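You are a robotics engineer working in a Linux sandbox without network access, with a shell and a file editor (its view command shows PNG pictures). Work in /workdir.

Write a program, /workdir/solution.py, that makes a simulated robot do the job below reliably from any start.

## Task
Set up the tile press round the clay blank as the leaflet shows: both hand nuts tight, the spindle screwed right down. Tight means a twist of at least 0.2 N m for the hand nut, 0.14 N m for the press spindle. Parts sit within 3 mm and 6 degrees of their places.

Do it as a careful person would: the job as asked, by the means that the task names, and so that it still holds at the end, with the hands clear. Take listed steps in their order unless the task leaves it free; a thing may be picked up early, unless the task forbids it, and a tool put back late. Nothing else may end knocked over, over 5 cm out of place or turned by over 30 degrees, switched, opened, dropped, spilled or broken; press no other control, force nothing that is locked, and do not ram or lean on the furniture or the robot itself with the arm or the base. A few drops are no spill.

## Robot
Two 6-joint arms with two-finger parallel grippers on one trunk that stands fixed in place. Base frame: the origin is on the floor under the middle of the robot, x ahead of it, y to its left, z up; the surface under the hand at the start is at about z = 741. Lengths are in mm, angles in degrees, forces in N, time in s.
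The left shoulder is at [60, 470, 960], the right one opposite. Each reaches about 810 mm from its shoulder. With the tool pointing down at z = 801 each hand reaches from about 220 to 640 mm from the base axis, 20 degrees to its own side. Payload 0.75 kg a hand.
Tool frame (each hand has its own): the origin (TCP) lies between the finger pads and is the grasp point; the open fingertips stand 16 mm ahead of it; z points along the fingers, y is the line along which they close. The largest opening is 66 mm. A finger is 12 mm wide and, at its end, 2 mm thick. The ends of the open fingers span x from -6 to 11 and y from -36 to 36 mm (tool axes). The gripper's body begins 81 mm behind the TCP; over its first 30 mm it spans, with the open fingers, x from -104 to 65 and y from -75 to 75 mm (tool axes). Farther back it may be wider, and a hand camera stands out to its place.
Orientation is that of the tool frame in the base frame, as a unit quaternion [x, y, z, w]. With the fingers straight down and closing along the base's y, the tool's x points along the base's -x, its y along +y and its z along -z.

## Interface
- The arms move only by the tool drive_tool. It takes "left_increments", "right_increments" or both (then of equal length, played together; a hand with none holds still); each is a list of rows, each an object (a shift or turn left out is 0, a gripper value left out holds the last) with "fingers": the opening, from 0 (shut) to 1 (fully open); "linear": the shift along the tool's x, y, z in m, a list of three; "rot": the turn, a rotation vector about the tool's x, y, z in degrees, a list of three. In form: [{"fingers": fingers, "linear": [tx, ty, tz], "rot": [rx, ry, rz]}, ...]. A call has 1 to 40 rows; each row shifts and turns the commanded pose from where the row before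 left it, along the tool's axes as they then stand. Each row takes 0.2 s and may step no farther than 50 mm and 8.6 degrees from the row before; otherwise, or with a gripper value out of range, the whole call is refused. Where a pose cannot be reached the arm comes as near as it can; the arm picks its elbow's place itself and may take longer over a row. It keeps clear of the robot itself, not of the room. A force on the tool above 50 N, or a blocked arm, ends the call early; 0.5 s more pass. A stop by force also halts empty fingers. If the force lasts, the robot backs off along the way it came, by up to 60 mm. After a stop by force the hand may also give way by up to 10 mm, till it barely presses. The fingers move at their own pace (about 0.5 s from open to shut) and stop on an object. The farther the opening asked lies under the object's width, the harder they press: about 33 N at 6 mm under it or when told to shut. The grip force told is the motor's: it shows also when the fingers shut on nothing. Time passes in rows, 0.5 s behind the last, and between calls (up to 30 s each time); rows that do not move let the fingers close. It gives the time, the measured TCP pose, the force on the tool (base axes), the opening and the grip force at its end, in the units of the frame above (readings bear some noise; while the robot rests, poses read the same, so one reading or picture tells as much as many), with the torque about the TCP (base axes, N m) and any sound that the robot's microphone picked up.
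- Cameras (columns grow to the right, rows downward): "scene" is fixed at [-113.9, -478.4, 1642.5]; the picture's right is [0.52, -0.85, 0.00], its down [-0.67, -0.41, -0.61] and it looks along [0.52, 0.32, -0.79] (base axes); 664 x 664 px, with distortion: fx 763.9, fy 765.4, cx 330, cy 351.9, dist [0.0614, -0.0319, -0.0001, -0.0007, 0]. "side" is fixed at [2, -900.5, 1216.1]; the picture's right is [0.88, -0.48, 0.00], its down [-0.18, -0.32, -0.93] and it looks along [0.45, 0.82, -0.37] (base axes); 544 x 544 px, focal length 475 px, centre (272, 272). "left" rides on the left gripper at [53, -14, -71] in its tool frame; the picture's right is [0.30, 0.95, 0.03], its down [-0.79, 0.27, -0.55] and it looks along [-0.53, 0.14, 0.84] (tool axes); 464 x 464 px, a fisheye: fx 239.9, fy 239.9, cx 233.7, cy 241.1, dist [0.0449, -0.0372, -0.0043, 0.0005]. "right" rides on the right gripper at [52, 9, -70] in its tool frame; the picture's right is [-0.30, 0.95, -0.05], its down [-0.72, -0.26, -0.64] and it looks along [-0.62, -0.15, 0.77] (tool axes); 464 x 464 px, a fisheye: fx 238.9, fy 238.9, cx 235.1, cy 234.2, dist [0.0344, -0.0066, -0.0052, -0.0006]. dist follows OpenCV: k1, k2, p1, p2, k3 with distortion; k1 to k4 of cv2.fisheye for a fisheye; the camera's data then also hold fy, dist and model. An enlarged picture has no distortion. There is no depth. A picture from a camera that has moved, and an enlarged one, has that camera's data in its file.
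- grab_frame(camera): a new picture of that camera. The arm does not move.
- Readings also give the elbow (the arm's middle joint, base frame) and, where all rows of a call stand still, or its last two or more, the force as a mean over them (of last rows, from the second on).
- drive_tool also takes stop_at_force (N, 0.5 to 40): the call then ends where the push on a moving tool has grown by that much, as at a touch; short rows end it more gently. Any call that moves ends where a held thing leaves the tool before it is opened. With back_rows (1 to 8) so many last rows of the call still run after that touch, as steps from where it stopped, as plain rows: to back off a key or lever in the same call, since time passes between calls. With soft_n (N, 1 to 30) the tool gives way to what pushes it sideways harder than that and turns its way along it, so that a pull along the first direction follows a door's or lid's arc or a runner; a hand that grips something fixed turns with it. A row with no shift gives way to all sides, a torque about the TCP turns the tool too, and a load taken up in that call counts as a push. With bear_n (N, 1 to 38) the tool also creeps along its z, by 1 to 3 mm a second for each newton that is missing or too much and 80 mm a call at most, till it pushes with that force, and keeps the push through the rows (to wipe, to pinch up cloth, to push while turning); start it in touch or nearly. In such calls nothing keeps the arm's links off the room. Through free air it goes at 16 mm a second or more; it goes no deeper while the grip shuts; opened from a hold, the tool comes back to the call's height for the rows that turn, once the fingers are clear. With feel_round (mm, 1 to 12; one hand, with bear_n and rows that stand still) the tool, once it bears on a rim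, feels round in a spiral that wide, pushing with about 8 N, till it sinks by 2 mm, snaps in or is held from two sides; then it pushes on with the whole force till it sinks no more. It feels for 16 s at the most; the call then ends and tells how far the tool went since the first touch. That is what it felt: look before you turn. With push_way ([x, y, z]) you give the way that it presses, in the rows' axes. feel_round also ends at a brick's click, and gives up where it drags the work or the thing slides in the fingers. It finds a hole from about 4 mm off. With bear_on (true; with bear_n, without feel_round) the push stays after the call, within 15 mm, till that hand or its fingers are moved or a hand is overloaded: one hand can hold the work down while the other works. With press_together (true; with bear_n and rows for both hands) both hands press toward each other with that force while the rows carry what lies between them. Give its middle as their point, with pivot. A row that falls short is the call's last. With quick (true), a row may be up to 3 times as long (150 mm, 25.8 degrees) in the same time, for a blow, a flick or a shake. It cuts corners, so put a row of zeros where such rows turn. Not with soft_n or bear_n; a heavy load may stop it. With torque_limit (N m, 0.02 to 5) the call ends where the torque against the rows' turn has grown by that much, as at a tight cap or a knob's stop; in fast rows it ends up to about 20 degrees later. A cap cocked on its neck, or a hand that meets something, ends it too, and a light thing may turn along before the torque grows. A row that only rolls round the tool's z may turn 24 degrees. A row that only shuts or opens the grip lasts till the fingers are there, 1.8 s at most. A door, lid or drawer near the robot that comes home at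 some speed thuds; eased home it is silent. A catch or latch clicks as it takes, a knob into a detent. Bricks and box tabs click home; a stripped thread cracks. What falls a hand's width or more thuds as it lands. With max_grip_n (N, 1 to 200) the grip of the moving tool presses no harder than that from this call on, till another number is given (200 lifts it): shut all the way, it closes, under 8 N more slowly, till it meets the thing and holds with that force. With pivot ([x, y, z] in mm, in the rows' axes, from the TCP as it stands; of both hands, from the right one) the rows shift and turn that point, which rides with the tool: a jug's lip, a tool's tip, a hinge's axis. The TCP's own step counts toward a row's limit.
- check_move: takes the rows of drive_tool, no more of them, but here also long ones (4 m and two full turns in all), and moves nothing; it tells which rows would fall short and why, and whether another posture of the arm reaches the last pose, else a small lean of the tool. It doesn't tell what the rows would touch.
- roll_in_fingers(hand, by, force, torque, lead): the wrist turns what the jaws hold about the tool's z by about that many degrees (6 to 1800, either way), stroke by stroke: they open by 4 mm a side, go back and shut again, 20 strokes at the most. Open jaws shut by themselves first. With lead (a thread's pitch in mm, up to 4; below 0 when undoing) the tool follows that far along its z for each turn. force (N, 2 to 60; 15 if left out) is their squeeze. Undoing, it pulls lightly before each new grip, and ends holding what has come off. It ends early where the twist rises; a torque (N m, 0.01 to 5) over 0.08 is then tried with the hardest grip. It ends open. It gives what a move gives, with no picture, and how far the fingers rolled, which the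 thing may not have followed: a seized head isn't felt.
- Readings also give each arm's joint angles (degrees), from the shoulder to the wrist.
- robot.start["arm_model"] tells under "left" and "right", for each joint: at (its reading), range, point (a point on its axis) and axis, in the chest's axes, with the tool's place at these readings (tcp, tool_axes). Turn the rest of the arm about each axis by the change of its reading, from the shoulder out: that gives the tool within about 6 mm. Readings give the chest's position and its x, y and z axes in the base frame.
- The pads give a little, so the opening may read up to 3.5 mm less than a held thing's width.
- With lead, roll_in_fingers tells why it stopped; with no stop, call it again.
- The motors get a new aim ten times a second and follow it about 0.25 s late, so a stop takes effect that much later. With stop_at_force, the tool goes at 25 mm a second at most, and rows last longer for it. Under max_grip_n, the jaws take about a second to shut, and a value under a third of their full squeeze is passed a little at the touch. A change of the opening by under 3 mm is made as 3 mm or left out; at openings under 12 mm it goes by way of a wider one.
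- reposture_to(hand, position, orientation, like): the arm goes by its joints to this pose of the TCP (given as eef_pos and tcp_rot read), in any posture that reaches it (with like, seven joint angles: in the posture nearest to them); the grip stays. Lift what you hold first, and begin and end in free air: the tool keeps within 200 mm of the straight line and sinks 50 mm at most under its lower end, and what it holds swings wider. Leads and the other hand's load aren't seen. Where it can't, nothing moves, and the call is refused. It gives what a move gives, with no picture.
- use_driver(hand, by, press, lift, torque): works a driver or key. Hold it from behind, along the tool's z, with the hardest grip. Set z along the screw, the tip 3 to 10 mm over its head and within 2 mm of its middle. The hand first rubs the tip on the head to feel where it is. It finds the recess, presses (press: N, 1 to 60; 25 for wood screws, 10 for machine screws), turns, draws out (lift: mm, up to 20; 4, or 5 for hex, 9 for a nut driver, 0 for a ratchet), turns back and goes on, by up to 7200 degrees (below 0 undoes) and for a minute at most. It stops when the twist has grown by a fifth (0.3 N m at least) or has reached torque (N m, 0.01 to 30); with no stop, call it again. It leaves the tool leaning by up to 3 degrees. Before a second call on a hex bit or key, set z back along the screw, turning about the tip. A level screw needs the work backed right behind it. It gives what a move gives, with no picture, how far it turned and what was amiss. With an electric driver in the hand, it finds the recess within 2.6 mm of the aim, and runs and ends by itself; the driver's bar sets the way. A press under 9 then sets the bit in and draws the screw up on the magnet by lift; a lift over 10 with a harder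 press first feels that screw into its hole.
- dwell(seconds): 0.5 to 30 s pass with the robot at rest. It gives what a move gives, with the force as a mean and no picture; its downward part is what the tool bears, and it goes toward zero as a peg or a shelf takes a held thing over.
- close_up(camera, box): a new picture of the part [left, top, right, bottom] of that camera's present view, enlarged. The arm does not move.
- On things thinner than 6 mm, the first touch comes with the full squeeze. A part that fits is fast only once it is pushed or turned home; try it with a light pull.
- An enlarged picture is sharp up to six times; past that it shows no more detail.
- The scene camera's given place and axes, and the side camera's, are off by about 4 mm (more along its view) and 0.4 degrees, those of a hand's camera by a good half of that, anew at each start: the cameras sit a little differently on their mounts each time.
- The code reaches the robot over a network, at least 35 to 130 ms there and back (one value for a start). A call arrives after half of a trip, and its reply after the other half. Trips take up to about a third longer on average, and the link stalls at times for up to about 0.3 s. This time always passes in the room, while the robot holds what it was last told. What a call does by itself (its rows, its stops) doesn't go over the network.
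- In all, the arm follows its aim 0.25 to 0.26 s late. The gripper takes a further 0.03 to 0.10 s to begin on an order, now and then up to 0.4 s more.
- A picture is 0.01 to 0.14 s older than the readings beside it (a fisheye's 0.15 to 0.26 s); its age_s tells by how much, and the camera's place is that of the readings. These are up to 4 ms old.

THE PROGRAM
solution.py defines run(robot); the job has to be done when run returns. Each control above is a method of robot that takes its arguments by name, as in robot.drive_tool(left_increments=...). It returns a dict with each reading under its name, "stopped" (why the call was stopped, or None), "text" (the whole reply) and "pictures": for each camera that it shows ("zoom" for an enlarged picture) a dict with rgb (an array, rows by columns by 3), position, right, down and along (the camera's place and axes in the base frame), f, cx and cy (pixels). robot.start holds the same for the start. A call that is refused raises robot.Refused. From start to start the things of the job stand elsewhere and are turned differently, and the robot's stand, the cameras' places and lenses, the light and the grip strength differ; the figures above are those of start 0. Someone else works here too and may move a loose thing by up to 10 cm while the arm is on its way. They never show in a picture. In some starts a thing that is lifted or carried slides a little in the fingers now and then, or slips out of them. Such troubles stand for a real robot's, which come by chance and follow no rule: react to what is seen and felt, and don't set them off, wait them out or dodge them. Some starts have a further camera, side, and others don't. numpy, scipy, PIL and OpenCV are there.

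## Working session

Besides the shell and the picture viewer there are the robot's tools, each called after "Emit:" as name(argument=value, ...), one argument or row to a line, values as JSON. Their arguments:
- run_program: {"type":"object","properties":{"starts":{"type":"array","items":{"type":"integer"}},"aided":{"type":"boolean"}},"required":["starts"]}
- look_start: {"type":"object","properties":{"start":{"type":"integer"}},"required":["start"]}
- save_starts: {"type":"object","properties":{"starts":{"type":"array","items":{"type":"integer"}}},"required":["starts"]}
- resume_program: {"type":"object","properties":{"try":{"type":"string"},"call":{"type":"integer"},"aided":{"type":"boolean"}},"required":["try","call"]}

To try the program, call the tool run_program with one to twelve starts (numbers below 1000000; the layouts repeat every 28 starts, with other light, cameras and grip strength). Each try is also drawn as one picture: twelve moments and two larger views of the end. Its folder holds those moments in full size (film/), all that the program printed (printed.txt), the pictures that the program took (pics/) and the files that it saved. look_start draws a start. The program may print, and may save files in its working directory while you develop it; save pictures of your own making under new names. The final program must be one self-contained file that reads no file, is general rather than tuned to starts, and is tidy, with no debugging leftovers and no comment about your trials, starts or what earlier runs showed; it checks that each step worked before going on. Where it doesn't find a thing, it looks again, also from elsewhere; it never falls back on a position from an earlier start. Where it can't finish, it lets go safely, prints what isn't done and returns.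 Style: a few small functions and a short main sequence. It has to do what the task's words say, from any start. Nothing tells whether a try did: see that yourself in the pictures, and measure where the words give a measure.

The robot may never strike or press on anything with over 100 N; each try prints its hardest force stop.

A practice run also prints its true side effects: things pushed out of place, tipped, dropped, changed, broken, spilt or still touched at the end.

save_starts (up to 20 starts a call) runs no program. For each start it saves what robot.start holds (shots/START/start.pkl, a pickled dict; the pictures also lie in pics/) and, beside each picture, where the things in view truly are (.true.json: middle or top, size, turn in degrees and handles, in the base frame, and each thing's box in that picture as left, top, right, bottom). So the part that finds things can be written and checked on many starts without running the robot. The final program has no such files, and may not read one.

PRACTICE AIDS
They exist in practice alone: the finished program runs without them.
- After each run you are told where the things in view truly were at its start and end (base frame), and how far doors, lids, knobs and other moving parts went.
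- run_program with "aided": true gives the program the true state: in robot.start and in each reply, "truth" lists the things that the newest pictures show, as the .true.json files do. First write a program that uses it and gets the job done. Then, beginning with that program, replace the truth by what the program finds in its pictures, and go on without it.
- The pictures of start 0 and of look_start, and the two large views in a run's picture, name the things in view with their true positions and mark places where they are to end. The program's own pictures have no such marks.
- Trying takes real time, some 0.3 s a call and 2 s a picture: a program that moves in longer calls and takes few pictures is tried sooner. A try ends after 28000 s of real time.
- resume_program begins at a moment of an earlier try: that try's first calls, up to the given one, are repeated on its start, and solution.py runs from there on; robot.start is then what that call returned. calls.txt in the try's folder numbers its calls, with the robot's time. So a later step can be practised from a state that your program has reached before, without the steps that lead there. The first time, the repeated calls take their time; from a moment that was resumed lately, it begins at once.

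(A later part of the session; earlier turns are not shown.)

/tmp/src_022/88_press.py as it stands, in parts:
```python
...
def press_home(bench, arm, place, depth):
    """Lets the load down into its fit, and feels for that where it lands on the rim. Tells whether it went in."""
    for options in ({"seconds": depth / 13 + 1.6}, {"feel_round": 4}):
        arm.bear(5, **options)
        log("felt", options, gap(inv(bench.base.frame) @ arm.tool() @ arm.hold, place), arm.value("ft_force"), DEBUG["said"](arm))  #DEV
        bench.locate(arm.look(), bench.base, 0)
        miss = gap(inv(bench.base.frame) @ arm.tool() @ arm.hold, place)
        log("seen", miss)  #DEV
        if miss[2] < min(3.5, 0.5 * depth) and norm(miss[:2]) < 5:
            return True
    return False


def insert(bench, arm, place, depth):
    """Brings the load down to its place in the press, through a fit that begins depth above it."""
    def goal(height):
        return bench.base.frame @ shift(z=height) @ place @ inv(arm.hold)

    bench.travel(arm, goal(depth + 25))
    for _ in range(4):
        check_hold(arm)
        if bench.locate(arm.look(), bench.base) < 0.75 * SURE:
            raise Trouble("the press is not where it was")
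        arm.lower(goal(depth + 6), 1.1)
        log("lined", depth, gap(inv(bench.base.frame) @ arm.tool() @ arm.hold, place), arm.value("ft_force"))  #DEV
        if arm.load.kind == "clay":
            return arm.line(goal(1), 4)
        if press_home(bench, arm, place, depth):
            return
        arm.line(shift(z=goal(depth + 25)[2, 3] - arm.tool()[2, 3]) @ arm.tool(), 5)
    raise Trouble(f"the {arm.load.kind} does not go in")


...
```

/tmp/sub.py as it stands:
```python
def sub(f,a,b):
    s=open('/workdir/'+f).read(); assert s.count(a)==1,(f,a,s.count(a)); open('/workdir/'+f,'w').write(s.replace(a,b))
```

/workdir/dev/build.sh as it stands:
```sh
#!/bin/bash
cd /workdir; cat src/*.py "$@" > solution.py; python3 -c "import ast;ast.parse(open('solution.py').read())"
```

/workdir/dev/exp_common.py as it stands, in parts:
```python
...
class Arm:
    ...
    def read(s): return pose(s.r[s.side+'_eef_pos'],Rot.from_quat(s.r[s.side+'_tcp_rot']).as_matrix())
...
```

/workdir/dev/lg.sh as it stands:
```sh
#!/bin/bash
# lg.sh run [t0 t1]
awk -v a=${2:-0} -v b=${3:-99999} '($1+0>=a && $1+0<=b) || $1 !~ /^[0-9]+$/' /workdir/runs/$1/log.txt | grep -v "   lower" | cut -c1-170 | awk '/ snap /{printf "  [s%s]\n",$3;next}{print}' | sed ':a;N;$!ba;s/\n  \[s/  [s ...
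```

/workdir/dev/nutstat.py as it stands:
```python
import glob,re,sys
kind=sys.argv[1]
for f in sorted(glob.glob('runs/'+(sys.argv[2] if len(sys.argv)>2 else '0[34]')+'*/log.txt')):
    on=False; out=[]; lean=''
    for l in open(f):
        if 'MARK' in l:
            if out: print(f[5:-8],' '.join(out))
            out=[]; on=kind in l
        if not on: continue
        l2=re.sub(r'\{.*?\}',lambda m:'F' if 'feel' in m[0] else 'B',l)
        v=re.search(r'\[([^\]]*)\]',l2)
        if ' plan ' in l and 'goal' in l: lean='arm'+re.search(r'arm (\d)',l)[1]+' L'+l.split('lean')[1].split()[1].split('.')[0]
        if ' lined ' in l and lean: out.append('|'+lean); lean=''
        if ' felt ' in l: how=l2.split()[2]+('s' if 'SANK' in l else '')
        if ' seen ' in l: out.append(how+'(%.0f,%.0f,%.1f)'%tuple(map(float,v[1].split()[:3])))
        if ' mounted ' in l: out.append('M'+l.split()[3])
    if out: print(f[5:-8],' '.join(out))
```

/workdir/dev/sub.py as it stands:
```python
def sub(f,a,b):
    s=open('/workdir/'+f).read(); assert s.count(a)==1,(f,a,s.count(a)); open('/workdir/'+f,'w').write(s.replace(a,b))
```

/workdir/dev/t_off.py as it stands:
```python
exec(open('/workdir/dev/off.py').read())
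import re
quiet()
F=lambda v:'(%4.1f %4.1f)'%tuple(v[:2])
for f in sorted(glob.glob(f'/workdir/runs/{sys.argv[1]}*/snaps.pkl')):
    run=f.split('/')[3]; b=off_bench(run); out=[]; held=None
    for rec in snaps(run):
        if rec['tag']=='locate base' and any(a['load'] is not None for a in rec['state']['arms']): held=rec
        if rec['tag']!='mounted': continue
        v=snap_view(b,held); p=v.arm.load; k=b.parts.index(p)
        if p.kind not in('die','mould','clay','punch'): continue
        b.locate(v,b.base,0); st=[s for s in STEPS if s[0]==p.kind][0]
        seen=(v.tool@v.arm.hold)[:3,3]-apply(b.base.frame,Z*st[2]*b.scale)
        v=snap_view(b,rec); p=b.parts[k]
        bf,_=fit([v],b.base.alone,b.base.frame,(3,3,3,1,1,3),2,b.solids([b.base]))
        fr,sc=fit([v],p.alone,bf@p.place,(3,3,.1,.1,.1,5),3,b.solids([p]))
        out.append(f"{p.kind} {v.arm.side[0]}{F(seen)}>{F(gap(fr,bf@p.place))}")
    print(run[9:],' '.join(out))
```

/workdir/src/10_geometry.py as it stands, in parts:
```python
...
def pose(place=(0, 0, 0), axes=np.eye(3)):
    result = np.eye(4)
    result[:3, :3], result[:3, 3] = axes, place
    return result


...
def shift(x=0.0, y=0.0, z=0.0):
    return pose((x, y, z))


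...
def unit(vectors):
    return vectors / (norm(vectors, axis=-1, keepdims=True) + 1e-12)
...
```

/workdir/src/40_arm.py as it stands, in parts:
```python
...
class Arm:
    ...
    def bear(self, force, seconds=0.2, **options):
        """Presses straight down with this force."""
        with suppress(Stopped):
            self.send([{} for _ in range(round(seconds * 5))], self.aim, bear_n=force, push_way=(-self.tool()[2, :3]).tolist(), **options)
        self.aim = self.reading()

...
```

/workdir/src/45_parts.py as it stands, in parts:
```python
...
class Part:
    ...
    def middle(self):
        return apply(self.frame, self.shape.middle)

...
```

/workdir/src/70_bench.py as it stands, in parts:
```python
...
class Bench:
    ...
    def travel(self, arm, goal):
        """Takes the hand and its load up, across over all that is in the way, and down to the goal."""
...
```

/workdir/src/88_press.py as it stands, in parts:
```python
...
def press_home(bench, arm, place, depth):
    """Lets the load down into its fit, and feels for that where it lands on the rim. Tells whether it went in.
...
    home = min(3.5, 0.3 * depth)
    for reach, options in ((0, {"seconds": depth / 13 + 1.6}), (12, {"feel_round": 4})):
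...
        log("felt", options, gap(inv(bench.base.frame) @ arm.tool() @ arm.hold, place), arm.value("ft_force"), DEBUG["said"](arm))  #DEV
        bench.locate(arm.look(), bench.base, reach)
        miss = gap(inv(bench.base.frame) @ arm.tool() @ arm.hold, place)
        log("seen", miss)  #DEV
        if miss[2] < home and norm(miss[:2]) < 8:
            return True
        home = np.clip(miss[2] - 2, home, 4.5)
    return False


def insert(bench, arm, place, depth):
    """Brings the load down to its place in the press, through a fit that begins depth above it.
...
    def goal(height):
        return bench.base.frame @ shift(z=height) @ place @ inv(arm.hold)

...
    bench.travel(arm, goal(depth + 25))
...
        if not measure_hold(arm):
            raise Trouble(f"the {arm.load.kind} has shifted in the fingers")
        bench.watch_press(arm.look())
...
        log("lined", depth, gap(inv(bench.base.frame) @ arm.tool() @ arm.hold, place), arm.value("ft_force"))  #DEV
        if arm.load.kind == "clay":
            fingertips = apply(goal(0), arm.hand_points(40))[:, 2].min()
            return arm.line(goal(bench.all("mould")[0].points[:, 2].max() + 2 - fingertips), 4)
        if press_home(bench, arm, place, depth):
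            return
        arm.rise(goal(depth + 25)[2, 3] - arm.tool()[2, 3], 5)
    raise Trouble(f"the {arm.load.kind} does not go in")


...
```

```bash
cd /workdir && cat > /tmp/e.py <<'E'
exec(open('dev/sub.py').read())
sub('src/88_press.py','''    """Lets the load down into its fit, and feels for that where it lands on the rim. Tells whether it went in."""
''','''    """Lets the load down into its fit, and feels for that where it lands on the rim. Tells whether it went in.
    The punch is pressed lightly, so as not to shove the clay aside."""
''')
sub('src/88_press.py','arm.bear(5, **options)','arm.bear(2 if arm.load.kind == "punch" else 5, **options)')
sub('src/88_press.py','''    """Brings the load down to its place in the press, through a fit that begins depth above it."""
''','''    """Brings the load down to its place in the press, through a fit that begins depth above it.
    It aims a little short, since the soft arm stretches as it presses; further attempts also aim to either side."""
''')
sub('src/88_press.py','''    bench.travel(arm, goal(depth + 25))
    for aside in (0, 3, 0, -3):
''','''    inward = unit((arm.shoulder - goal(0)[:3, 3]) * [1, 1, 0])
    bench.travel(arm, goal(depth + 25))
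    for short in (0.6, 3.3, 0.3, -2.7):
''')
sub('src/88_press.py','shift(aside) @ goal','pose(short * inward) @ goal')
E
python3 /tmp/e.py; dev/build.sh dev/hooks.py; sed -n 20,62p src/88_press.py | grep -v DEV; grep -h "twists" runs/04[12]*/log.txt | awk '{gsub(/[][]/," "); m=0; for(i=3;i<NF;i++) if($i<1&&$i>m)m=$i; printf "%s ",m}'
```

```text
    return grasp_costs(bench, part, bench.base.frame @ places) + NEVER * ~firm + 0.3 * outward + 0.1 * aslant + stretch


def press_home(bench, arm, place, depth):
    """Lets the load down into its fit, and feels for that where it lands on the rim. Tells whether it went in.
    The punch is pressed lightly, so as not to shove the clay aside."""
    home = min(3.5, 0.3 * depth)
    for reach, options in ((0, {"seconds": depth / 13 + 1.6}), (12, {"feel_round": 4})):
        arm.bear(2 if arm.load.kind == "punch" else 5, **options)
        bench.locate(arm.look(), bench.base, reach)
        miss = gap(inv(bench.base.frame) @ arm.tool() @ arm.hold, place)
        if miss[2] < home and norm(miss[:2]) < 8:
            return True
        home = np.clip(miss[2] - 2, home, 4.5)
    return False


def insert(bench, arm, place, depth):
    """Brings the load down to its place in the press, through a fit that begins depth above it.
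    It aims a little short, since the soft arm stretches as it presses; further attempts also aim to either side."""
    def goal(height):
        return bench.base.frame @ shift(z=height) @ place @ inv(arm.hold)

    inward = unit((arm.shoulder - goal(0)[:3, 3]) * [1, 1, 0])
    bench.travel(arm, goal(depth + 25))
    for short in (0.6, 3.3, 0.3, -2.7):
        if not measure_hold(arm):
            raise Trouble(f"the {arm.load.kind} has shifted in the fingers")
        bench.watch_press(arm.look())
        arm.lower(pose(short * inward) @ goal(depth + 6), 0.7)
        if arm.load.kind == "clay":
            fingertips = apply(goal(0), arm.hand_points(40))[:, 2].min()
            return arm.line(goal(bench.all("mould")[0].points[:, 2].max() + 2 - fingertips), 4)
        if press_home(bench, arm, place, depth):
            return
        arm.rise(goal(depth + 25)[2, 3] - arm.tool()[2, 3], 5)
    raise Trouble(f"the {arm.load.kind} does not go in")


def handier_way(bench, pin):
0.44 0.42 0.57 0.45 0.44 0.4 0.44 0.43 0.43 0.43 0.4 0.36 0.47 0.41 0.56 0.42 0.42 0 0.64 0.39 0.46 0.56 0.4 0.47 0.48 0.4 0.37 0.54 0.45 0.42 0.57 0.41 0.42 0.65 0.42 0.42 0.42 0.4 0.36 0.59 0.45 0.47 0.62 0.4 0.27 0 0.34 0.47 0.46 0.23 0.42 0.41 0.49 0.42 0.4 0.46 0.43 0.37 0.41 
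```

Emit:
run_program(
  starts=[142,144,145,146,147,148,149,150,151],
)

```text
start 142: the program ran to its end; ended at 947 s after 587 calls; force stops 0; side effects: none; picture: runs/043_start142/film.png
truly, at the start (base frame, mm): press base middle [516.0, 187.0, 809.0], turned -8.0 degrees; guide pin middle [341.0, 418.0, 775.0], turned -4.0 degrees; guide pin middle [359.0, 383.0, 775.0], turned 127.0 degrees; flower die middle [640.0, 383.0, 754.0], turned 45.0 degrees; tile mould middle [484.0, 373.0, 757.0], turned 30.0 degrees; clay blank middle [412.0, 478.0, 753.0], turned 66.0 degrees; square punch middle [429.0, -41.0, 761.0], turned 175.0 degrees; press crossbar middle [351.0, 140.0, 757.0], turned 101.0 degrees; hand nut middle [413.0, 23.0, 755.0], turned -125.0 degrees; hand nut middle [320.0, -68.0, 755.0], turned 172.0 degrees; press spindle middle [549.0, 27.0, 763.0], turned 159.0 degrees; spindle holder middle [542.0, -77.0, 767.0], turned -122.0 degrees; pin holder middle [350.0, 401.0, 757.0], turned -62.0 degrees
truly, at the end (base frame, mm): press base middle [408.0, 237.0, 809.0], turned -17.0 degrees; guide pin middle [372.0, 248.0, 778.0], turned 72.0 degrees; guide pin middle [444.0, 225.0, 778.0], turned -6.0 degrees; flower die middle [409.0, 236.0, 775.0], turned 163.0 degrees; tile mould middle [409.0, 237.0, 788.0], turned 163.0 degrees; clay blank middle [409.0, 238.0, 787.0], turned 165.0 degrees; square punch middle [409.0, 237.0, 806.0], turned -17.0 degrees; press crossbar middle [408.0, 236.0, 852.0], turned 163.0 degrees; hand nut middle [337.0, 258.0, 866.0], turned -137.0 degrees; hand nut middle [479.0, 215.0, 866.0], turned -15.0 degrees; press spindle middle [408.0, 236.0, 860.0], turned 33.0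 degrees; pin holder middle [350.0, 402.0, 757.0], turned -61.0 degrees; folded orange t-shirt middle [519.0, 708.0, 777.0]; folded orange t-shirt middle [519.0, 699.0, 757.0]
The press is set up.

start 144: the program ran to its end; ended at 1135 s after 647 calls; force stops 0; side effects: none; picture: runs/043_start144/film.png
truly, at the start (base frame, mm): press base middle [411.0, 57.0, 794.0], turned 114.0 degrees; guide pin middle [256.0, 241.0, 761.0], turned -128.0 degrees; guide pin middle [270.0, 206.0, 761.0], turned -109.0 degrees; flower die middle [468.0, 279.0, 741.0], turned 65.0 degrees; tile mould middle [570.0, 84.0, 744.0], turned -163.0 degrees; clay blank middle [433.0, 434.0, 740.0], turned -168.0 degrees; square punch middle [580.0, -144.0, 748.0], turned 172.0 degrees; press crossbar middle [253.0, -94.0, 744.0], turned 104.0 degrees; hand nut middle [334.0, -119.0, 742.0], turned -103.0 degrees; hand nut middle [354.0, -233.0, 742.0], turned -85.0 degrees; press spindle middle [493.0, -193.0, 750.0], turned 139.0 degrees; pin holder middle [263.0, 224.0, 744.0], turned -68.0 degrees; spindle holder middle [498.0, -137.0, 754.0], turned -100.0 degrees
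truly, at the end (base frame, mm): press base middle [365.0, 42.0, 794.0], turned 82.0 degrees; guide pin middle [360.0, 6.0, 764.0], turned -40.0 degrees; guide pin middle [370.0, 77.0, 764.0], turned 98.0 degrees; flower die middle [364.0, 42.0, 762.0], turned -98.0 degrees; tile mould middle [364.0, 41.0, 773.0], turned 82.0 degrees; clay blank middle [363.0, 43.0, 773.0], turned 172.0 degrees; square punch middle [364.0, 41.0, 791.0], turned 172.0 degrees; press crossbar middle [365.0, 42.0, 835.0], turned 82.0 degrees; hand nut middle [355.0, -28.0, 849.0], turned -164.0 degrees; hand nut middle [374.0, 112.0, 849.0], turned -105.0 degrees; press spindle middle [365.0, 42.0, 843.0], turned -95.0 degrees; folded orange t-shirt middle [357.0, 632.0, 764.0]; folded orange t-shirt middle [353.0, 625.0, 744.0]; pin holder middle [261.0, 224.0, 744.0], turned -67.0 degrees
The press is set up.

start 145: the program ran to its end; ended at 1023 s after 594 calls; force stops 0; side effects: none; picture: runs/043_start145/film.png
truly, at the start (base frame, mm): press base middle [496.0, 100.0, 791.0], turned -155.0 degrees; guide pin middle [280.0, 278.0, 758.0], turned -81.0 degrees; guide pin middle [286.0, 240.0, 758.0], turned -81.0 degrees; flower die middle [551.0, 247.0, 737.0], turned -70.0 degrees; tile mould middle [411.0, 235.0, 740.0], turned 159.0 degrees; clay blank middle [364.0, 333.0, 736.0], turned -90.0 degrees; square punch middle [354.0, -100.0, 744.0], turned -172.0 degrees; press crossbar middle [314.0, 89.0, 740.0], turned 81.0 degrees; hand nut middle [408.0, -55.0, 738.0], turned -67.0 degrees; hand nut middle [423.0, -130.0, 738.0], turned 50.0 degrees; press spindle middle [584.0, -67.0, 746.0], turned -76.0 degrees; pin holder middle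 [283.0, 259.0, 740.0], turned -81.0 degrees; spindle holder middle [518.0, -111.0, 764.0], turned -43.0 degrees; leaflet middle [754.0, 188.0, 866.0], turned -87.0 degrees
truly, at the end (base frame, mm): press base middle [362.0, 91.0, 791.0], turned -166.0 degrees; guide pin middle [327.0, 82.0, 761.0], turned -76.0 degrees; guide pin middle [398.0, 100.0, 761.0], turned 70.0 degrees; flower die middle [363.0, 91.0, 758.0], turned 14.0 degrees; tile mould middle [363.0, 91.0, 770.0], turned -165.0 degrees; clay blank middle [364.0, 89.0, 770.0], turned 105.0 degrees; square punch middle [364.0, 92.0, 789.0], turned -75.0 degrees; press crossbar middle [363.0, 90.0, 833.0], turned -166.0 degrees; hand nut middle [292.0, 73.0, 847.0], turned 86.0 degrees; hand nut middle [433.0, 109.0, 847.0], turned 175.0 degrees; press spindle middle [363.0, 90.0, 841.0], turned -127.0 degrees; folded orange t-shirt middle [400.0, 717.0, 760.0]; pin holder middle [283.0, 260.0, 740.0], turned -81.0 degrees; folded orange t-shirt middle [400.0, 708.0, 740.0]
The press is set up.

start 146: the program ran to its end; ended at 1021 s after 636 calls; force stops 0; side effects: none; picture: runs/043_start146/film.png
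truly, at the start (base frame, mm): press base middle [480.0, 51.0, 795.0], turned 174.0 degrees; guide pin middle [365.0, 255.0, 763.0], turned -101.0 degrees; guide pin middle [346.0, 223.0, 763.0], turned -111.0 degrees; flower die middle [540.0, 273.0, 743.0], turned 146.0 degrees; tile mould middle [437.0, 382.0, 746.0], turned -21.0 degrees; clay blank middle [301.0, 467.0, 742.0], turned -167.0 degrees; square punch middle [647.0, -111.0, 750.0], turned 41.0 degrees; press crossbar middle [293.0, 50.0, 746.0], turned -81.0 degrees; hand nut middle [320.0, -90.0, 745.0], turned 102.0 degrees; hand nut middle [228.0, -179.0, 745.0], turned -40.0 degrees; press spindle middle [416.0, -163.0, 752.0], turned 54.0 degrees; pin holder middle [355.0, 239.0, 746.0], turned -120.0 degrees; spindle holder middle [484.0, -169.0, 756.0], turned -141.0 degrees
truly, at the end (base frame, mm): press base middle [411.0, 130.0, 795.0], turned -143.0 degrees; guide pin middle [440.0, 152.0, 766.0], turned -87.0 degrees; guide pin middle [383.0, 110.0, 766.0], turned -132.0 degrees; flower die middle [411.0, 131.0, 764.0], turned 37.0 degrees; tile mould middle [412.0, 132.0, 775.0], turned -143.0 degrees; clay blank middle [410.0, 132.0, 775.0], turned 37.0 degrees; square punch middle [411.0, 132.0, 793.0], turned 127.0 degrees; press crossbar middle [412.0, 131.0, 836.0], turned 37.0 degrees; hand nut middle [356.0, 89.0, 849.0], turned 58.0 degrees; hand nut middle [467.0, 171.0, 849.0], turned 13.0 degrees; press spindle middle [412.0, 131.0, 843.0], turned 78.0 degrees; folded orange t-shirt middle [435.0, 674.0, 767.0]; folded orange t-shirt middle [427.0, 671.0, 747.0]; pin holder middle [354.0, 240.0, 746.0], turned -120.0 degrees
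The press is set up.

start 147: the program ran to its end; ended at 1335 s after 809 calls; force stops 0; side effects: none; picture: runs/043_start147/film.png
truly, at the start (base frame, mm): press base middle [480.0, 14.0, 793.0], turned -88.0 degrees; guide pin middle [332.0, 142.0, 759.0], turned -80.0 degrees; guide pin middle [340.0, 103.0, 759.0], turned 2.0 degrees; flower die middle [604.0, 34.0, 738.0], turned 134.0 degrees; tile mould middle [481.0, 163.0, 741.0], turned -6.0 degrees; clay blank middle [387.0, 270.0, 737.0], turned 135.0 degrees; square punch middle [613.0, -77.0, 745.0], turned 92.0 degrees; press crossbar middle [352.0, -126.0, 741.0], turned 62.0 degrees; hand nut middle [452.0, -195.0, 739.0], turned 93.0 degrees; hand nut middle [333.0, -268.0, 739.0], turned 142.0 degrees; press spindle middle [495.0, -271.0, 747.0], turned -107.0 degrees; pin holder middle [336.0, 123.0, 741.0], turned -79.0 degrees; spindle holder middle [554.0, -256.0, 751.0], turned -57.0 degrees
truly, at the end (base frame, mm): press base middle [475.0, 268.0, 793.0], turned -89.0 degrees; guide pin middle [474.0, 304.0, 762.0], turned -55.0 degrees; guide pin middle [476.0, 230.0, 762.0], turned -168.0 degrees; flower die middle [474.0, 267.0, 759.0], turned -89.0 degrees; tile mould middle [474.0, 266.0, 772.0], turned -89.0 degrees; clay blank middle [474.0, 265.0, 771.0], turned -179.0 degrees; square punch middle [475.0, 265.0, 790.0], turned 91.0 degrees; press crossbar middle [476.0, 267.0, 835.0], turned 91.0 degrees; hand nut middle [477.0, 195.0, 850.0], turned -171.0 degrees; hand nut middle [474.0, 341.0, 850.0], turned -83.0 degrees; press spindle middle [476.0, 267.0, 843.0], turned 152.0 degrees; folded orange t-shirt middle [435.0, 523.0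, 761.0]; folded orange t-shirt middle [437.0, 515.0, 741.0]
The press is set up.

start 148: the program ran to its end; ended at 1499 s after 920 calls; force stops 0; side effects: none; picture: runs/043_start148/film.png
truly, at the start (base frame, mm): press base middle [580.0, 16.0, 795.0], turned -57.0 degrees; guide pin middle [324.0, 185.0, 764.0], turned -97.0 degrees; guide pin middle [348.0, 157.0, 764.0], turned 91.0 degrees; flower die middle [560.0, 212.0, 744.0], turned -56.0 degrees; tile mould middle [577.0, 312.0, 747.0], turned 169.0 degrees; clay blank middle [338.0, -171.0, 743.0], turned 106.0 degrees; square punch middle [413.0, -99.0, 751.0], turned -124.0 degrees; press crossbar middle [385.0, 25.0, 746.0], turned -165.0 degrees; hand nut middle [439.0, 218.0, 745.0], turned -29.0 degrees; hand nut middle [396.0, -182.0, 745.0], turned 16.0 degrees; press spindle middle [474.0, -223.0, 752.0], turned 75.0 degrees; pin holder middle [336.0, 171.0, 747.0], turned -50.0 degrees; spindle holder middle [582.0, -215.0, 756.0], turned -96.0 degrees
truly, at the end (base frame, mm): press base middle [397.0, 225.0, 795.0], turned -62.0 degrees; guide pin middle [381.0, 255.0, 766.0], turned -50.0 degrees; guide pin middle [414.0, 193.0, 766.0], turned -46.0 degrees; flower die middle [397.0, 224.0, 764.0], turned -62.0 degrees; tile mould middle [397.0, 224.0, 776.0], turned 118.0 degrees; clay blank middle [397.0, 225.0, 775.0], turned -61.0 degrees; square punch middle [397.0, 224.0, 793.0], turned 118.0 degrees; press crossbar middle [398.0, 224.0, 836.0], turned -62.0 degrees; hand nut middle [430.0, 164.0, 849.0], turned -97.0 degrees; hand nut middle [364.0, 286.0, 849.0], turned 36.0 degrees; press spindle middle [398.0, 224.0, 843.0], turned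 -112.0 degrees; folded orange t-shirt middle [420.0, 600.0, 766.0]; folded orange t-shirt middle [423.0, 593.0, 747.0]
Trying again, as the left arm was stopped: stopped in row 20 (left hand): the held thing left the tool; the commanded pose is now the measured one.
Trying again, as the clay has been moved.
Trying again, as the clay is not where it was.
Trying again, as the clay has been moved.
Trying again, as the clay is not where it was.
Trying again, as the press is not where it was.
The press is set up.

start 149: the program ran to its end; ended at 1265 s after 775 calls; force stops 0; side effects: none; picture: runs/043_start149/film.png
truly, at the start (base frame, mm): press base middle [518.0, 22.0, 799.0], turned -91.0 degrees; guide pin middle [327.0, 292.0, 765.0], turned -62.0 degrees; guide pin middle [346.0, 257.0, 765.0], turned -62.0 degrees; flower die middle [570.0, 299.0, 744.0], turned 83.0 degrees; tile mould middle [427.0, 273.0, 747.0], turned 124.0 degrees; clay blank middle [346.0, 421.0, 743.0], turned 148.0 degrees; square punch middle [613.0, -166.0, 751.0], turned 158.0 degrees; press crossbar middle [334.0, 61.0, 747.0], turned 110.0 degrees; hand nut middle [357.0, -79.0, 745.0], turned -10.0 degrees; hand nut middle [283.0, -160.0, 745.0], turned 157.0 degrees; press spindle middle [388.0, -163.0, 753.0], turned 173.0 degrees; pin holder middle [336.0, 275.0, 747.0], turned -62.0 degrees; spindle holder middle [521.0, -135.0, 772.0], turned -96.0 degrees; leaflet middle [773.0, 165.0, 864.0], turned -83.0 degrees
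truly, at the end (base frame, mm): press base middle [441.0, 112.0, 799.0], turned -139.0 degrees; guide pin middle [413.0, 87.0, 768.0], turned -83.0 degrees; guide pin middle [469.0, 137.0, 768.0], turned 74.0 degrees; flower die middle [440.0, 112.0, 766.0], turned -139.0 degrees; tile mould middle [440.0, 112.0, 778.0], turned -139.0 degrees; clay blank middle [439.0, 112.0, 777.0], turned -139.0 degrees; square punch middle [440.0, 112.0, 797.0], turned -49.0 degrees; press crossbar middle [440.0, 112.0, 843.0], turned -139.0 degrees; hand nut middle [497.0, 161.0, 857.0], turned -20.0 degrees; hand nut middle [386.0, 63.0, 857.0], turned -155.0 degrees; press spindle middle [440.0, 112.0, 851.0], turned 63.0 degrees; folded orange t-shirt middle [405.0, 673.0, 767.0]; folded orange t-shirt middle [405.0, 664.0, 747.0]; pin holder middle [335.0, 276.0, 747.0], turned -62.0 degrees
Trying again, as the punch is not where it was.
The press is set up.

start 150: the program ran to its end; ended at 1317 s after 757 calls; force stops 0; side effects: none; picture: runs/043_start150/film.png
truly, at the start (base frame, mm): press base middle [566.0, 58.0, 808.0], turned 96.0 degrees; guide pin middle [393.0, 227.0, 774.0], turned -88.0 degrees; guide pin middle [395.0, 188.0, 774.0], turned -88.0 degrees; flower die middle [495.0, 282.0, 753.0], turned 9.0 degrees; tile mould middle [431.0, 379.0, 756.0], turned -102.0 degrees; clay blank middle [355.0, -137.0, 752.0], turned -18.0 degrees; square punch middle [595.0, -102.0, 760.0], turned -135.0 degrees; press crossbar middle [345.0, 17.0, 756.0], turned -94.0 degrees; hand nut middle [403.0, -211.0, 754.0], turned -128.0 degrees; hand nut middle [354.0, 274.0, 754.0], turned 29.0 degrees; press spindle middle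 [504.0, -86.0, 762.0], turned -29.0 degrees; pin holder middle [394.0, 207.0, 756.0], turned -88.0 degrees; spindle holder middle [565.0, -235.0, 781.0], turned -83.0 degrees
truly, at the end (base frame, mm): press base middle [502.0, 202.0, 808.0], turned 64.0 degrees; guide pin middle [519.0, 235.0, 777.0], turned -26.0 degrees; flower die middle [502.0, 201.0, 775.0], turned 64.0 degrees; tile mould middle [503.0, 202.0, 787.0], turned 64.0 degrees; clay blank middle [502.0, 201.0, 786.0], turned -26.0 degrees; square punch middle [503.0, 201.0, 806.0], turned -116.0 degrees; press crossbar middle [501.0, 202.0, 851.0], turned 64.0 degrees; hand nut middle [469.0, 135.0, 866.0], turned 91.0 degrees; hand nut middle [534.0, 268.0, 866.0], turned -131.0 degrees; press spindle middle [501.0, 202.0, 859.0], turned 85.0 degrees; folded orange t-shirt middle [535.0, 569.0, 776.0]; folded orange t-shirt middle [526.0, 567.0, 756.0]; pin holder middle [393.0, 209.0, 756.0], turned -87.0 degrees
The press is set up.

start 151: the program ran to its end; ended at 1302 s after 766 calls; force stops 0; side effects: none; picture: runs/043_start151/film.png
truly, at the start (base frame, mm): press base middle [471.0, 96.0, 811.0], turned -161.0 degrees; guide pin middle [307.0, 190.0, 777.0], turned 64.0 degrees; guide pin middle [294.0, 153.0, 777.0], turned -14.0 degrees; flower die middle [460.0, 254.0, 756.0], turned -4.0 degrees; tile mould middle [368.0, 397.0, 759.0], turned -16.0 degrees; clay blank middle [326.0, -211.0, 755.0], turned 94.0 degrees; square punch middle [507.0, -10.0, 763.0], turned 46.0 degrees; press crossbar middle [304.0, 17.0, 759.0], turned 72.0 degrees; hand nut middle [282.0, 249.0, 758.0], turned -145.0 degrees; hand nut middle [397.0, -227.0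, 758.0], turned 42.0 degrees; press spindle middle [415.0, -115.0, 765.0], turned -134.0 degrees; pin holder middle [300.0, 172.0, 759.0], turned -109.0 degrees; folded orange t-shirt middle [419.0, 607.0, 779.0]; spindle holder middle [540.0, -221.0, 769.0], turned -88.0 degrees; folded orange t-shirt middle [420.0, 599.0, 759.0]
truly, at the end (base frame, mm): press base middle [509.0, 197.0, 811.0], turned -137.0 degrees; guide pin middle [536.0, 222.0, 780.0], turned -80.0 degrees; guide pin middle [482.0, 171.0, 780.0], turned -79.0 degrees; flower die middle [510.0, 197.0, 778.0], turned -137.0 degrees; tile mould middle [510.0, 197.0, 790.0], turned -137.0 degrees; clay blank middle [510.0, 196.0, 789.0], turned 133.0 degrees; square punch middle [510.0, 197.0, 808.0], turned 134.0 degrees; press crossbar middle [510.0, 197.0, 854.0], turned 43.0 degrees; hand nut middle [456.0, 147.0, 868.0], turned 44.0 degrees; hand nut middle [562.0, 247.0, 868.0], turned 138.0 degrees; press spindle middle [510.0, 197.0, 862.0], turned -176.0 degrees; folded orange t-shirt middle [419.0, 607.0, 779.0]; folded orange t-shirt middle [420.0, 599.0, 759.0]; pin holder middle [299.0, 173.0, 759.0], turned -110.0 degrees
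Trying again, as the left arm was stopped: stopped in row 12 (left hand): the held thing left the tool; the commanded pose is now the measured one.
Trying again, as no hand could bring the pin to its place.
Trying again, as no hand could bring the pin to its place.
Trying again, as the pin has been moved.
Trying again, as no hand could bring the pin to its place.
Trying again, as the pin has been moved.
Trying again, as the clay is not where it was.
The press is set up.
```

```bash
cd /workdir && python3 dev/t_off.py 043; python3 dev/t_drift.py 043 | tr -s ' ' | cut -c1-130; for k in pin die mould punch; do python3 dev/nutstat.py $k 043_start147; done; python3 dev/nutstat.py pin 043_start150; python3 dev/nutstat.py punch 043 | grep F
```

```text
142 die l(-0.2 -0.7)>(-0.3 -0.9) mould l( 1.2  0.1)>( 1.2 -0.2) clay l(-0.7  2.6)>( 0.5  0.6) punch l(-0.3  0.8)>(-0.8  0.9)
144 die l(-0.7  0.6)>(-0.8  0.6) mould l( 0.1 -0.0)>( 0.0  0.0) clay l( 0.7  1.3)>( 0.7 -0.7) punch r(-0.5  0.1)>(-0.5 -1.2)
145 die l( 0.5 -0.8)>( 0.8 -0.5) mould l( 0.6 -1.0)>( 0.6 -0.9) clay l( 1.3  1.7)>( 0.2  1.0) punch l( 1.8  0.1)>( 0.6  0.7)
146 die l( 1.1 -0.1)>( 1.3  0.1) mould l( 1.3 -1.0)>( 1.9 -0.0) clay l( 3.7  2.9)>( 0.0  0.1) punch l(-1.9  0.6)>( 0.0  1.9)
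147 die l( 0.7 -0.0)>( 0.6 -0.6) mould l( 0.2 -1.2)>( 0.5 -1.1) clay l(-1.1  2.4)>(-0.2 -0.3) punch l(-6.3 -2.2)>( 0.4 -1.7)
148 die l(-0.6 -0.7)>(-0.5 -1.1) mould l(-0.4 -0.4)>(-0.3 -0.5) clay l( 0.4 -3.5)>(-0.4  1.0) punch l(-0.4  0.1)>(-0.3 -0.8)
149 die l(-0.8 -0.5)>(-1.1  0.2) mould l(-1.2 -0.6)>(-1.0 -1.1) clay l( 0.1  2.3)>(-0.8  0.1) punch l(-0.7 -0.4)>(-0.0  0.1)
150 die l(-0.7 -0.3)>(-0.7 -0.4) mould l( 1.0 -0.4)>( 0.8  0.4) clay l( 2.3  1.3)>(-0.6 -0.1) punch l( 1.1 -0.9)>( 1.2 -0.5)
151 die l( 1.2 -0.2)>( 1.2  0.2) mould l( 1.0 -1.6)>( 1.3 -0.1) clay l( 1.6 -1.4)>(-0.3  0.2) punch l( 1.0 -0.1)>( 1.1  0.5)
pin 18 lined/drift/seen/z/r/lean/F [ -0.6 -0.1 1.2 0.1 0.6 -0.1 -1.2 488.2 12.8 9.1] sd [0.5 0.5 0.7 0.6 0.4 0.5] corr [ 0.5 0.38 
die 9 lined/drift/seen/z/r/lean/F [ -0.7 0.1 1. -0.4 0.2 -0.2 -0.8 488.2 2.9 8.3] sd [0.5 0.4 0.9 0.7 0.7 0.6] corr [ 0.26 -0.23 0
mould 9 lined/drift/seen/z/r/lean/F [ -0.7 0.2 1.6 -0.5 0.7 -0.3 -0.9 488.2 1.8 8. ] sd [0.4 0.4 0.6 0.7 0.7 0.6] corr [ 0.09 0.1 
punch 9 lined/drift/seen/z/r/lean/F [ -0.7 0.2 0.9 0. 0.2 0.4 0.3 495.6 13.8 2.5] sd [0.5 0.4 0.4 0.4 0.8 0.6] corr [-0.14 0.05 -0
crossbar 9 lined/drift/seen/z/r/lean/F [ -0.6 0. 0.5 0.4 -0.1 0.1 2.9 495.3 7.3 4.5] sd [0.4 0.5 0.8 0.6 0.7 0.5] corr [0.22 0.52 
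nut 18 lined/drift/seen/z/r/lean/F [ -0.6 -0. 1. 0.1 0.3 0.1 1.3 530.2 13.3 7.8] sd [0.4 0.4 0.9 0.6 0.8 0.8] corr [0.39 0.43 0.37
spindle 9 lined/drift/seen/z/r/lean/F [ -0.6 0.1 0.9 0.3 0.4 0.4 -3.5 493.7 25.9 5.8] sd [0.6 0.4 0.6 0.9 0.8 1.2] corr [0.44 0.23
in 0.6111111111111112 [-0.64 -0.16 0.81 0.24 0.06 0.19] [0.27 0.4 0.51 0.7 0.54 0.73] 
out [-0.47 0.16 1.37 -0.15 0.65 -0.12] [0.46 0.4 1.12 0.44 0.98 0.92]
043_start147 |arm0 L10 B(-1,-1,-1.3) M0.57
043_start147 |arm0 L10 B(0,-0,-1.5) M0.53
043_start147 |arm0 L24 B(-0,-1,-2.9) M0.56
043_start147 |arm0 L4 B(-0,-1,-0.6) M0.78
043_start147 |arm0 L9 B(-1,-0,-0.5) M0.78
043_start147 |arm0 L4 B(1,-1,4.1) F(-2,6,-0.5) M0.48
043_start150 |arm0 L10 B(-0,0,-1.3) M0.46
043_start150 |arm0 L9 B(1,1,-2.1) M0.55
043_start150 |arm0 L24 B(0,0,-1.5) M0.35
043_start146 |arm0 L9 B(0,1,3.3) F(-1,2,-1.8) M0.56
043_start147 |arm0 L4 B(1,-1,4.1) F(-2,6,-0.5) M0.48
```

```bash
cd /workdir && cat > /tmp/e.py <<'E'
exec(open('dev/sub.py').read())
sub('src/88_press.py','''def press_home(bench, arm, place, depth):
    """Lets the load down into its fit, and feels for that where it lands on the rim. Tells whether it went in.
    The punch is pressed lightly, so as not to shove the clay aside."""
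''','''def press_home(bench, arm, place, depth, gently):
    """Lets the load down into its fit; where it lands on the rim, feels round for the fit, unless it is to be done gently.
    Tells whether it went in."""
''')
sub('src/88_press.py','''in ((0, {"seconds": depth / 13 + 1.6}), (12, {"feel_round": 4})):
        arm.bear(2 if arm.load.kind == "punch" else 5, **options)''','''in [(0, {"seconds": depth / 13 + 1.6})] + [(12, {"feel_round": 4})] * (not gently):
        arm.bear(3.5 if gently else 5, **options)''')
sub('src/88_press.py','''    It aims a little short, since the soft arm stretches as it presses; further attempts also aim to either side."""''',
'''    It aims a little short, since the soft arm stretches as it presses; the last attempts aim to either side.
    The punch is tried gently at first, so as not to shove the mould and the clay off their middle."""''')
sub('src/88_press.py','(0.6, 3.3, 0.3, -2.7)','(0.7, 0, 3.3, -2.7)')
sub('src/88_press.py','if press_home(bench, arm, place, depth):','if press_home(bench, arm, place, depth, arm.load.kind == "punch" and abs(short) < 1):')
E
python3 /tmp/e.py; t=$(grep "TROUBLE" runs/043_start148/log.txt | head -1 | awk '{print $1}'); u=$(grep "TROUBLE" runs/043_start148/log.txt | tail -1 | awk '{print $1}'); dev/lg.sh 043_start148 $((t-5)) $((u+60)) | cut -c1-140 | head -70
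```

```text
521 TROUBLE the left arm was stopped: stopped in row 20 (left hand): the held thing left the tool; the commanded pose is now the measured on
529 hold clay 0.0 [ 0.01 -0.01 -0. -0. -0. -0.03] 0.0 [ 0.01 -0.01 -0. -0. -0. -0.03] [s58]
543 locate base 0.72 [-0.03 -0.84 -1. 0.04 -0.23 -0.04] [s59]
543 search clay 170 [ 0.01 0.3 89.95 0.58 0.53 0.27 91.99 0.37 0.02 0. 0.31 0.07] [s60]
543 plan clay 1.61 now 0.65 direct 1.61 arm 0 goal [429.92 246.59 781.35] lean 44.95 45.1 w 39.84
559 locate clay 0.47 [-4.61 1.91 -2.3 0.24 -0.1 -2.1 ] [s61]
562 locate clay 0.34 [ 1.75 0.34 -0.8 0.05 -0.03 0.34] [s62]
565 locate clay 0.27 [ 0.41 1.62 -1.22 0.05 -0.03 -2.51] [s63]
565 TROUBLE the clay has been moved
580 locate base 0.68 [ 0.49 -0.2 -1.01 0.24 0.09 -0.09] [s64]
580 search clay 170 [ 0.01 0.3 90.08 0.53 3.36 0.31 88.01 0.54 0.02 0. 0.15 0.08] [s65]
580 plan clay 2.4 now 0.17 direct 1000.0 arm 0 via [503.6 438.6 757.88] lean 2.4 0.0 w 39.84
605 locate clay 0.21 [-12.8 -6.77 -0.01 -0. -0. -3.67] [s66]
605 TROUBLE the clay is not where it was
619 locate base 0.65 [ 0.25 -0.28 0.26 -0.07 -0.07 0.03] [s67]
619 search clay 170 [ 0. 0.44 90.11 0.52 2.81 0.32 88.5 0.5 0.02 0. 0.22 0.09] [s68]
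619 plan clay 2.23 now 0.0 direct 3.39 arm 0 via [549.41 362.55 757.88] lean 0.11 0.0 w 39.84
641 locate clay 0.44 [11.58 6.71 -0.38 0.03 -0.05 5.52] [s69]
644 locate clay 0.44 [ 0.14 -1.18 1.51 0.02 0.03 0.49] [s70]
647 locate clay 0.22 [ 0.21 0.97 -0.18 -0.01 -0.01 -0.54] [s71]
647 TROUBLE the clay has been moved
663 locate base 0.69 [ 0.12 0.04 0.44 -0.05 -0.04 -0.16] [s72]
663 search clay 170 [ 0.02 0.35 90.11 0.53 45.35 0.28 90.67 0.41 0.02 0. 0.27 0.09] [s73]
663 plan clay 2.02 now 0.0 direct 4.06 arm 0 via [547.55 325.59 757.88] lean 0.11 0.0 w 39.84
686 locate clay 0.24 [-12.29 8.36 -1.17 0.01 0.01 -6.29] [s74]
686 TROUBLE the clay is not where it was
700 locate base 0.64 [-0.17 -0.12 -0.32 0.05 0.04 0.15] [s75]
700 search clay 170 [ 0.02 0.49 89.99 0.54 2.18 0.26 90.45 0.38 0.02 0. 0.22 0.06]
774 search clay 2000 [ 0.05 0.82 90.06 0.44 0.02 0. 0.22 0.12] [s76]
774 plan clay 0.4 now 0.4 direct 0.4 arm 0 goal [430.62 245.9 780.72] lean 0.05 0.22 w 39.84
792 locate clay 0.82 [-0.78 -0.53 -1.07 0.05 -0.03 0.03] [s77]
796 locate clay 0.83 [ 0.17 -0.11 0.52 0.02 -0.03 -0.08] [s78]
804 locate clay 0.83 [-0.35 -0.04 0.23 0.02 -0.02 0.05] [s79]
804 pick clay off [-0.55 -0.49 0.6 -0.23 -0.07 -0.27]
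806 gripped 39.5 39.84 3.7
814 hold clay 0.44 [-0.23 0.12 -0.17 -0.16 -0.15 -0.34] 0.76 [ 0.14 0.1 -1.67 0.69 -0.45 -0.06] [s80]
814 locate base 0.72 [-0.68 1.49 1.41 -0.21 0.19 0.06] [s81]
817 lined 2.13 [ 0.28 -0.45 8.28 -0.07 0.2 0.22] [-0.2 -0.7 1.2]
822 locate base 0.76 [ 0.08 0.15 0.15 -0.1 -0.12 -0.06] [s82]
822 mounted clay 0.79 [-0.08 0.32 -1.36 -1.46 -0.04 0.18] [s83]
822 MARK step 5 punch
822 plan punch 0.71 now 0.54 direct 0.71 arm 0 goal [430.09 247.77 779.78] lean 24.98 24.96 w 20.38
830 locate punch 0.87 [-1.13 0.81 0.16 -0.1 -0.08 -0.4 ] [s84]
833 locate punch 0.82 [ 0.36 -0.14 0.42 0.02 0.11 -0.14] [s85]
836 locate punch 0.79 [ 0.22 -0.54 0.6 0.02 -0.06 0.25] [s86]
836 pick punch off [-0.38 -1.54 0.53 -0.19 -0.18 0.22]
837 gripped 18.6 20.38 33.1
848 hold punch 0.75 [ 0.04 0.11 -0.28 -0.13 0.35 0.52] 0.75 [ 0.04 0.11 -0.28 -0.13 0.35 0.52] [s87]
848 locate base 0.6 [-0.14 -0.3 0.18 0.2 0.05 0.15] [s88]
853 lined 4.63 [ 0.87 1.07 10.2 0.13 -0.22 -0.24] [0.1 0.2 1.8]
856 felt {'seconds': np.float64(1.9563320615384616)} [-0.25 0.76 0.03 0.01 0. -0.3 ] [ 0. -0.7 0.5] 
857 locate base 0.63 [-0.17 -0.6 0.02 0.14 0.1 0. ] [s89]
857 seen [ 0.3 0.32 0.01 0. 0.17 -0.3 ]
861 locate base 0.7 [-0.05 0.53 -0.16 -0.06 -0.13 -0. ] [s90]
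861 mounted punch 0.83 [-0.22 -0.11 -0.43 -0.41 -0.22 -0.03] [s91]
861 MARK step 6 crossbar
861 plan crossbar 0.15 now 0.15 direct 0.15 arm 0 goal [429.64 247.24 827.07] lean 4.99 4.88 w 29.65
869 locate crossbar 0.94 [ 0.17 -0.65 1.5 -0.09 0.24 -0.55] [s92]
872 locate crossbar 0.92 [-0.02 -0.1 0.01 -0.01 0.01 -0.01] [s93]
877 locate crossbar 0.91 [ 0.09 -0.19 -0.07 -0.2 0.22 -0.11] [s94]
877 pick crossbar off [ 0.13 -0.04 0.32 0.11 0.07 -0.34]
878 gripped 29.3 29.65 33.0
885 hold crossbar 0.43 [ 0.18 0.19 0.13 -0.33 0.33 -0.29] 0.86 [ 0.39 0.06 3.16 -0.71 -0.62 -0.39] [s95]
885 locate base 0.75 [ 0.67 0.22 -0.11 0.08 0.03 -0.31] [s96]
892 lined 26.4 [ 0.79 0.95 33.39 -0.06 0.24 0.29] [ 1.6 0.3 -0.5]
896 felt {'seconds': np.float64(3.631092750769231)} [ 0.53 0.38 0.25 -0.06 0.37 0.3 ] [-2.3 2.9 11.3] 
897 locate base 0.73 [ 0.13 0.16 -0.39 0.01 0.13 0.43] [s97]
897 seen [ 0.58 0.73 0.63 -0.16 0.45 -0.12]
901 locate base 0.85 [ 0.03 -0.29 -0.46 -0.07 -0.25 -0.21] [s98]
901 mounted crossbar 0.84 [ 0.1 -0.01 0. -0.07 -0.94 -0.02] [s99]
```

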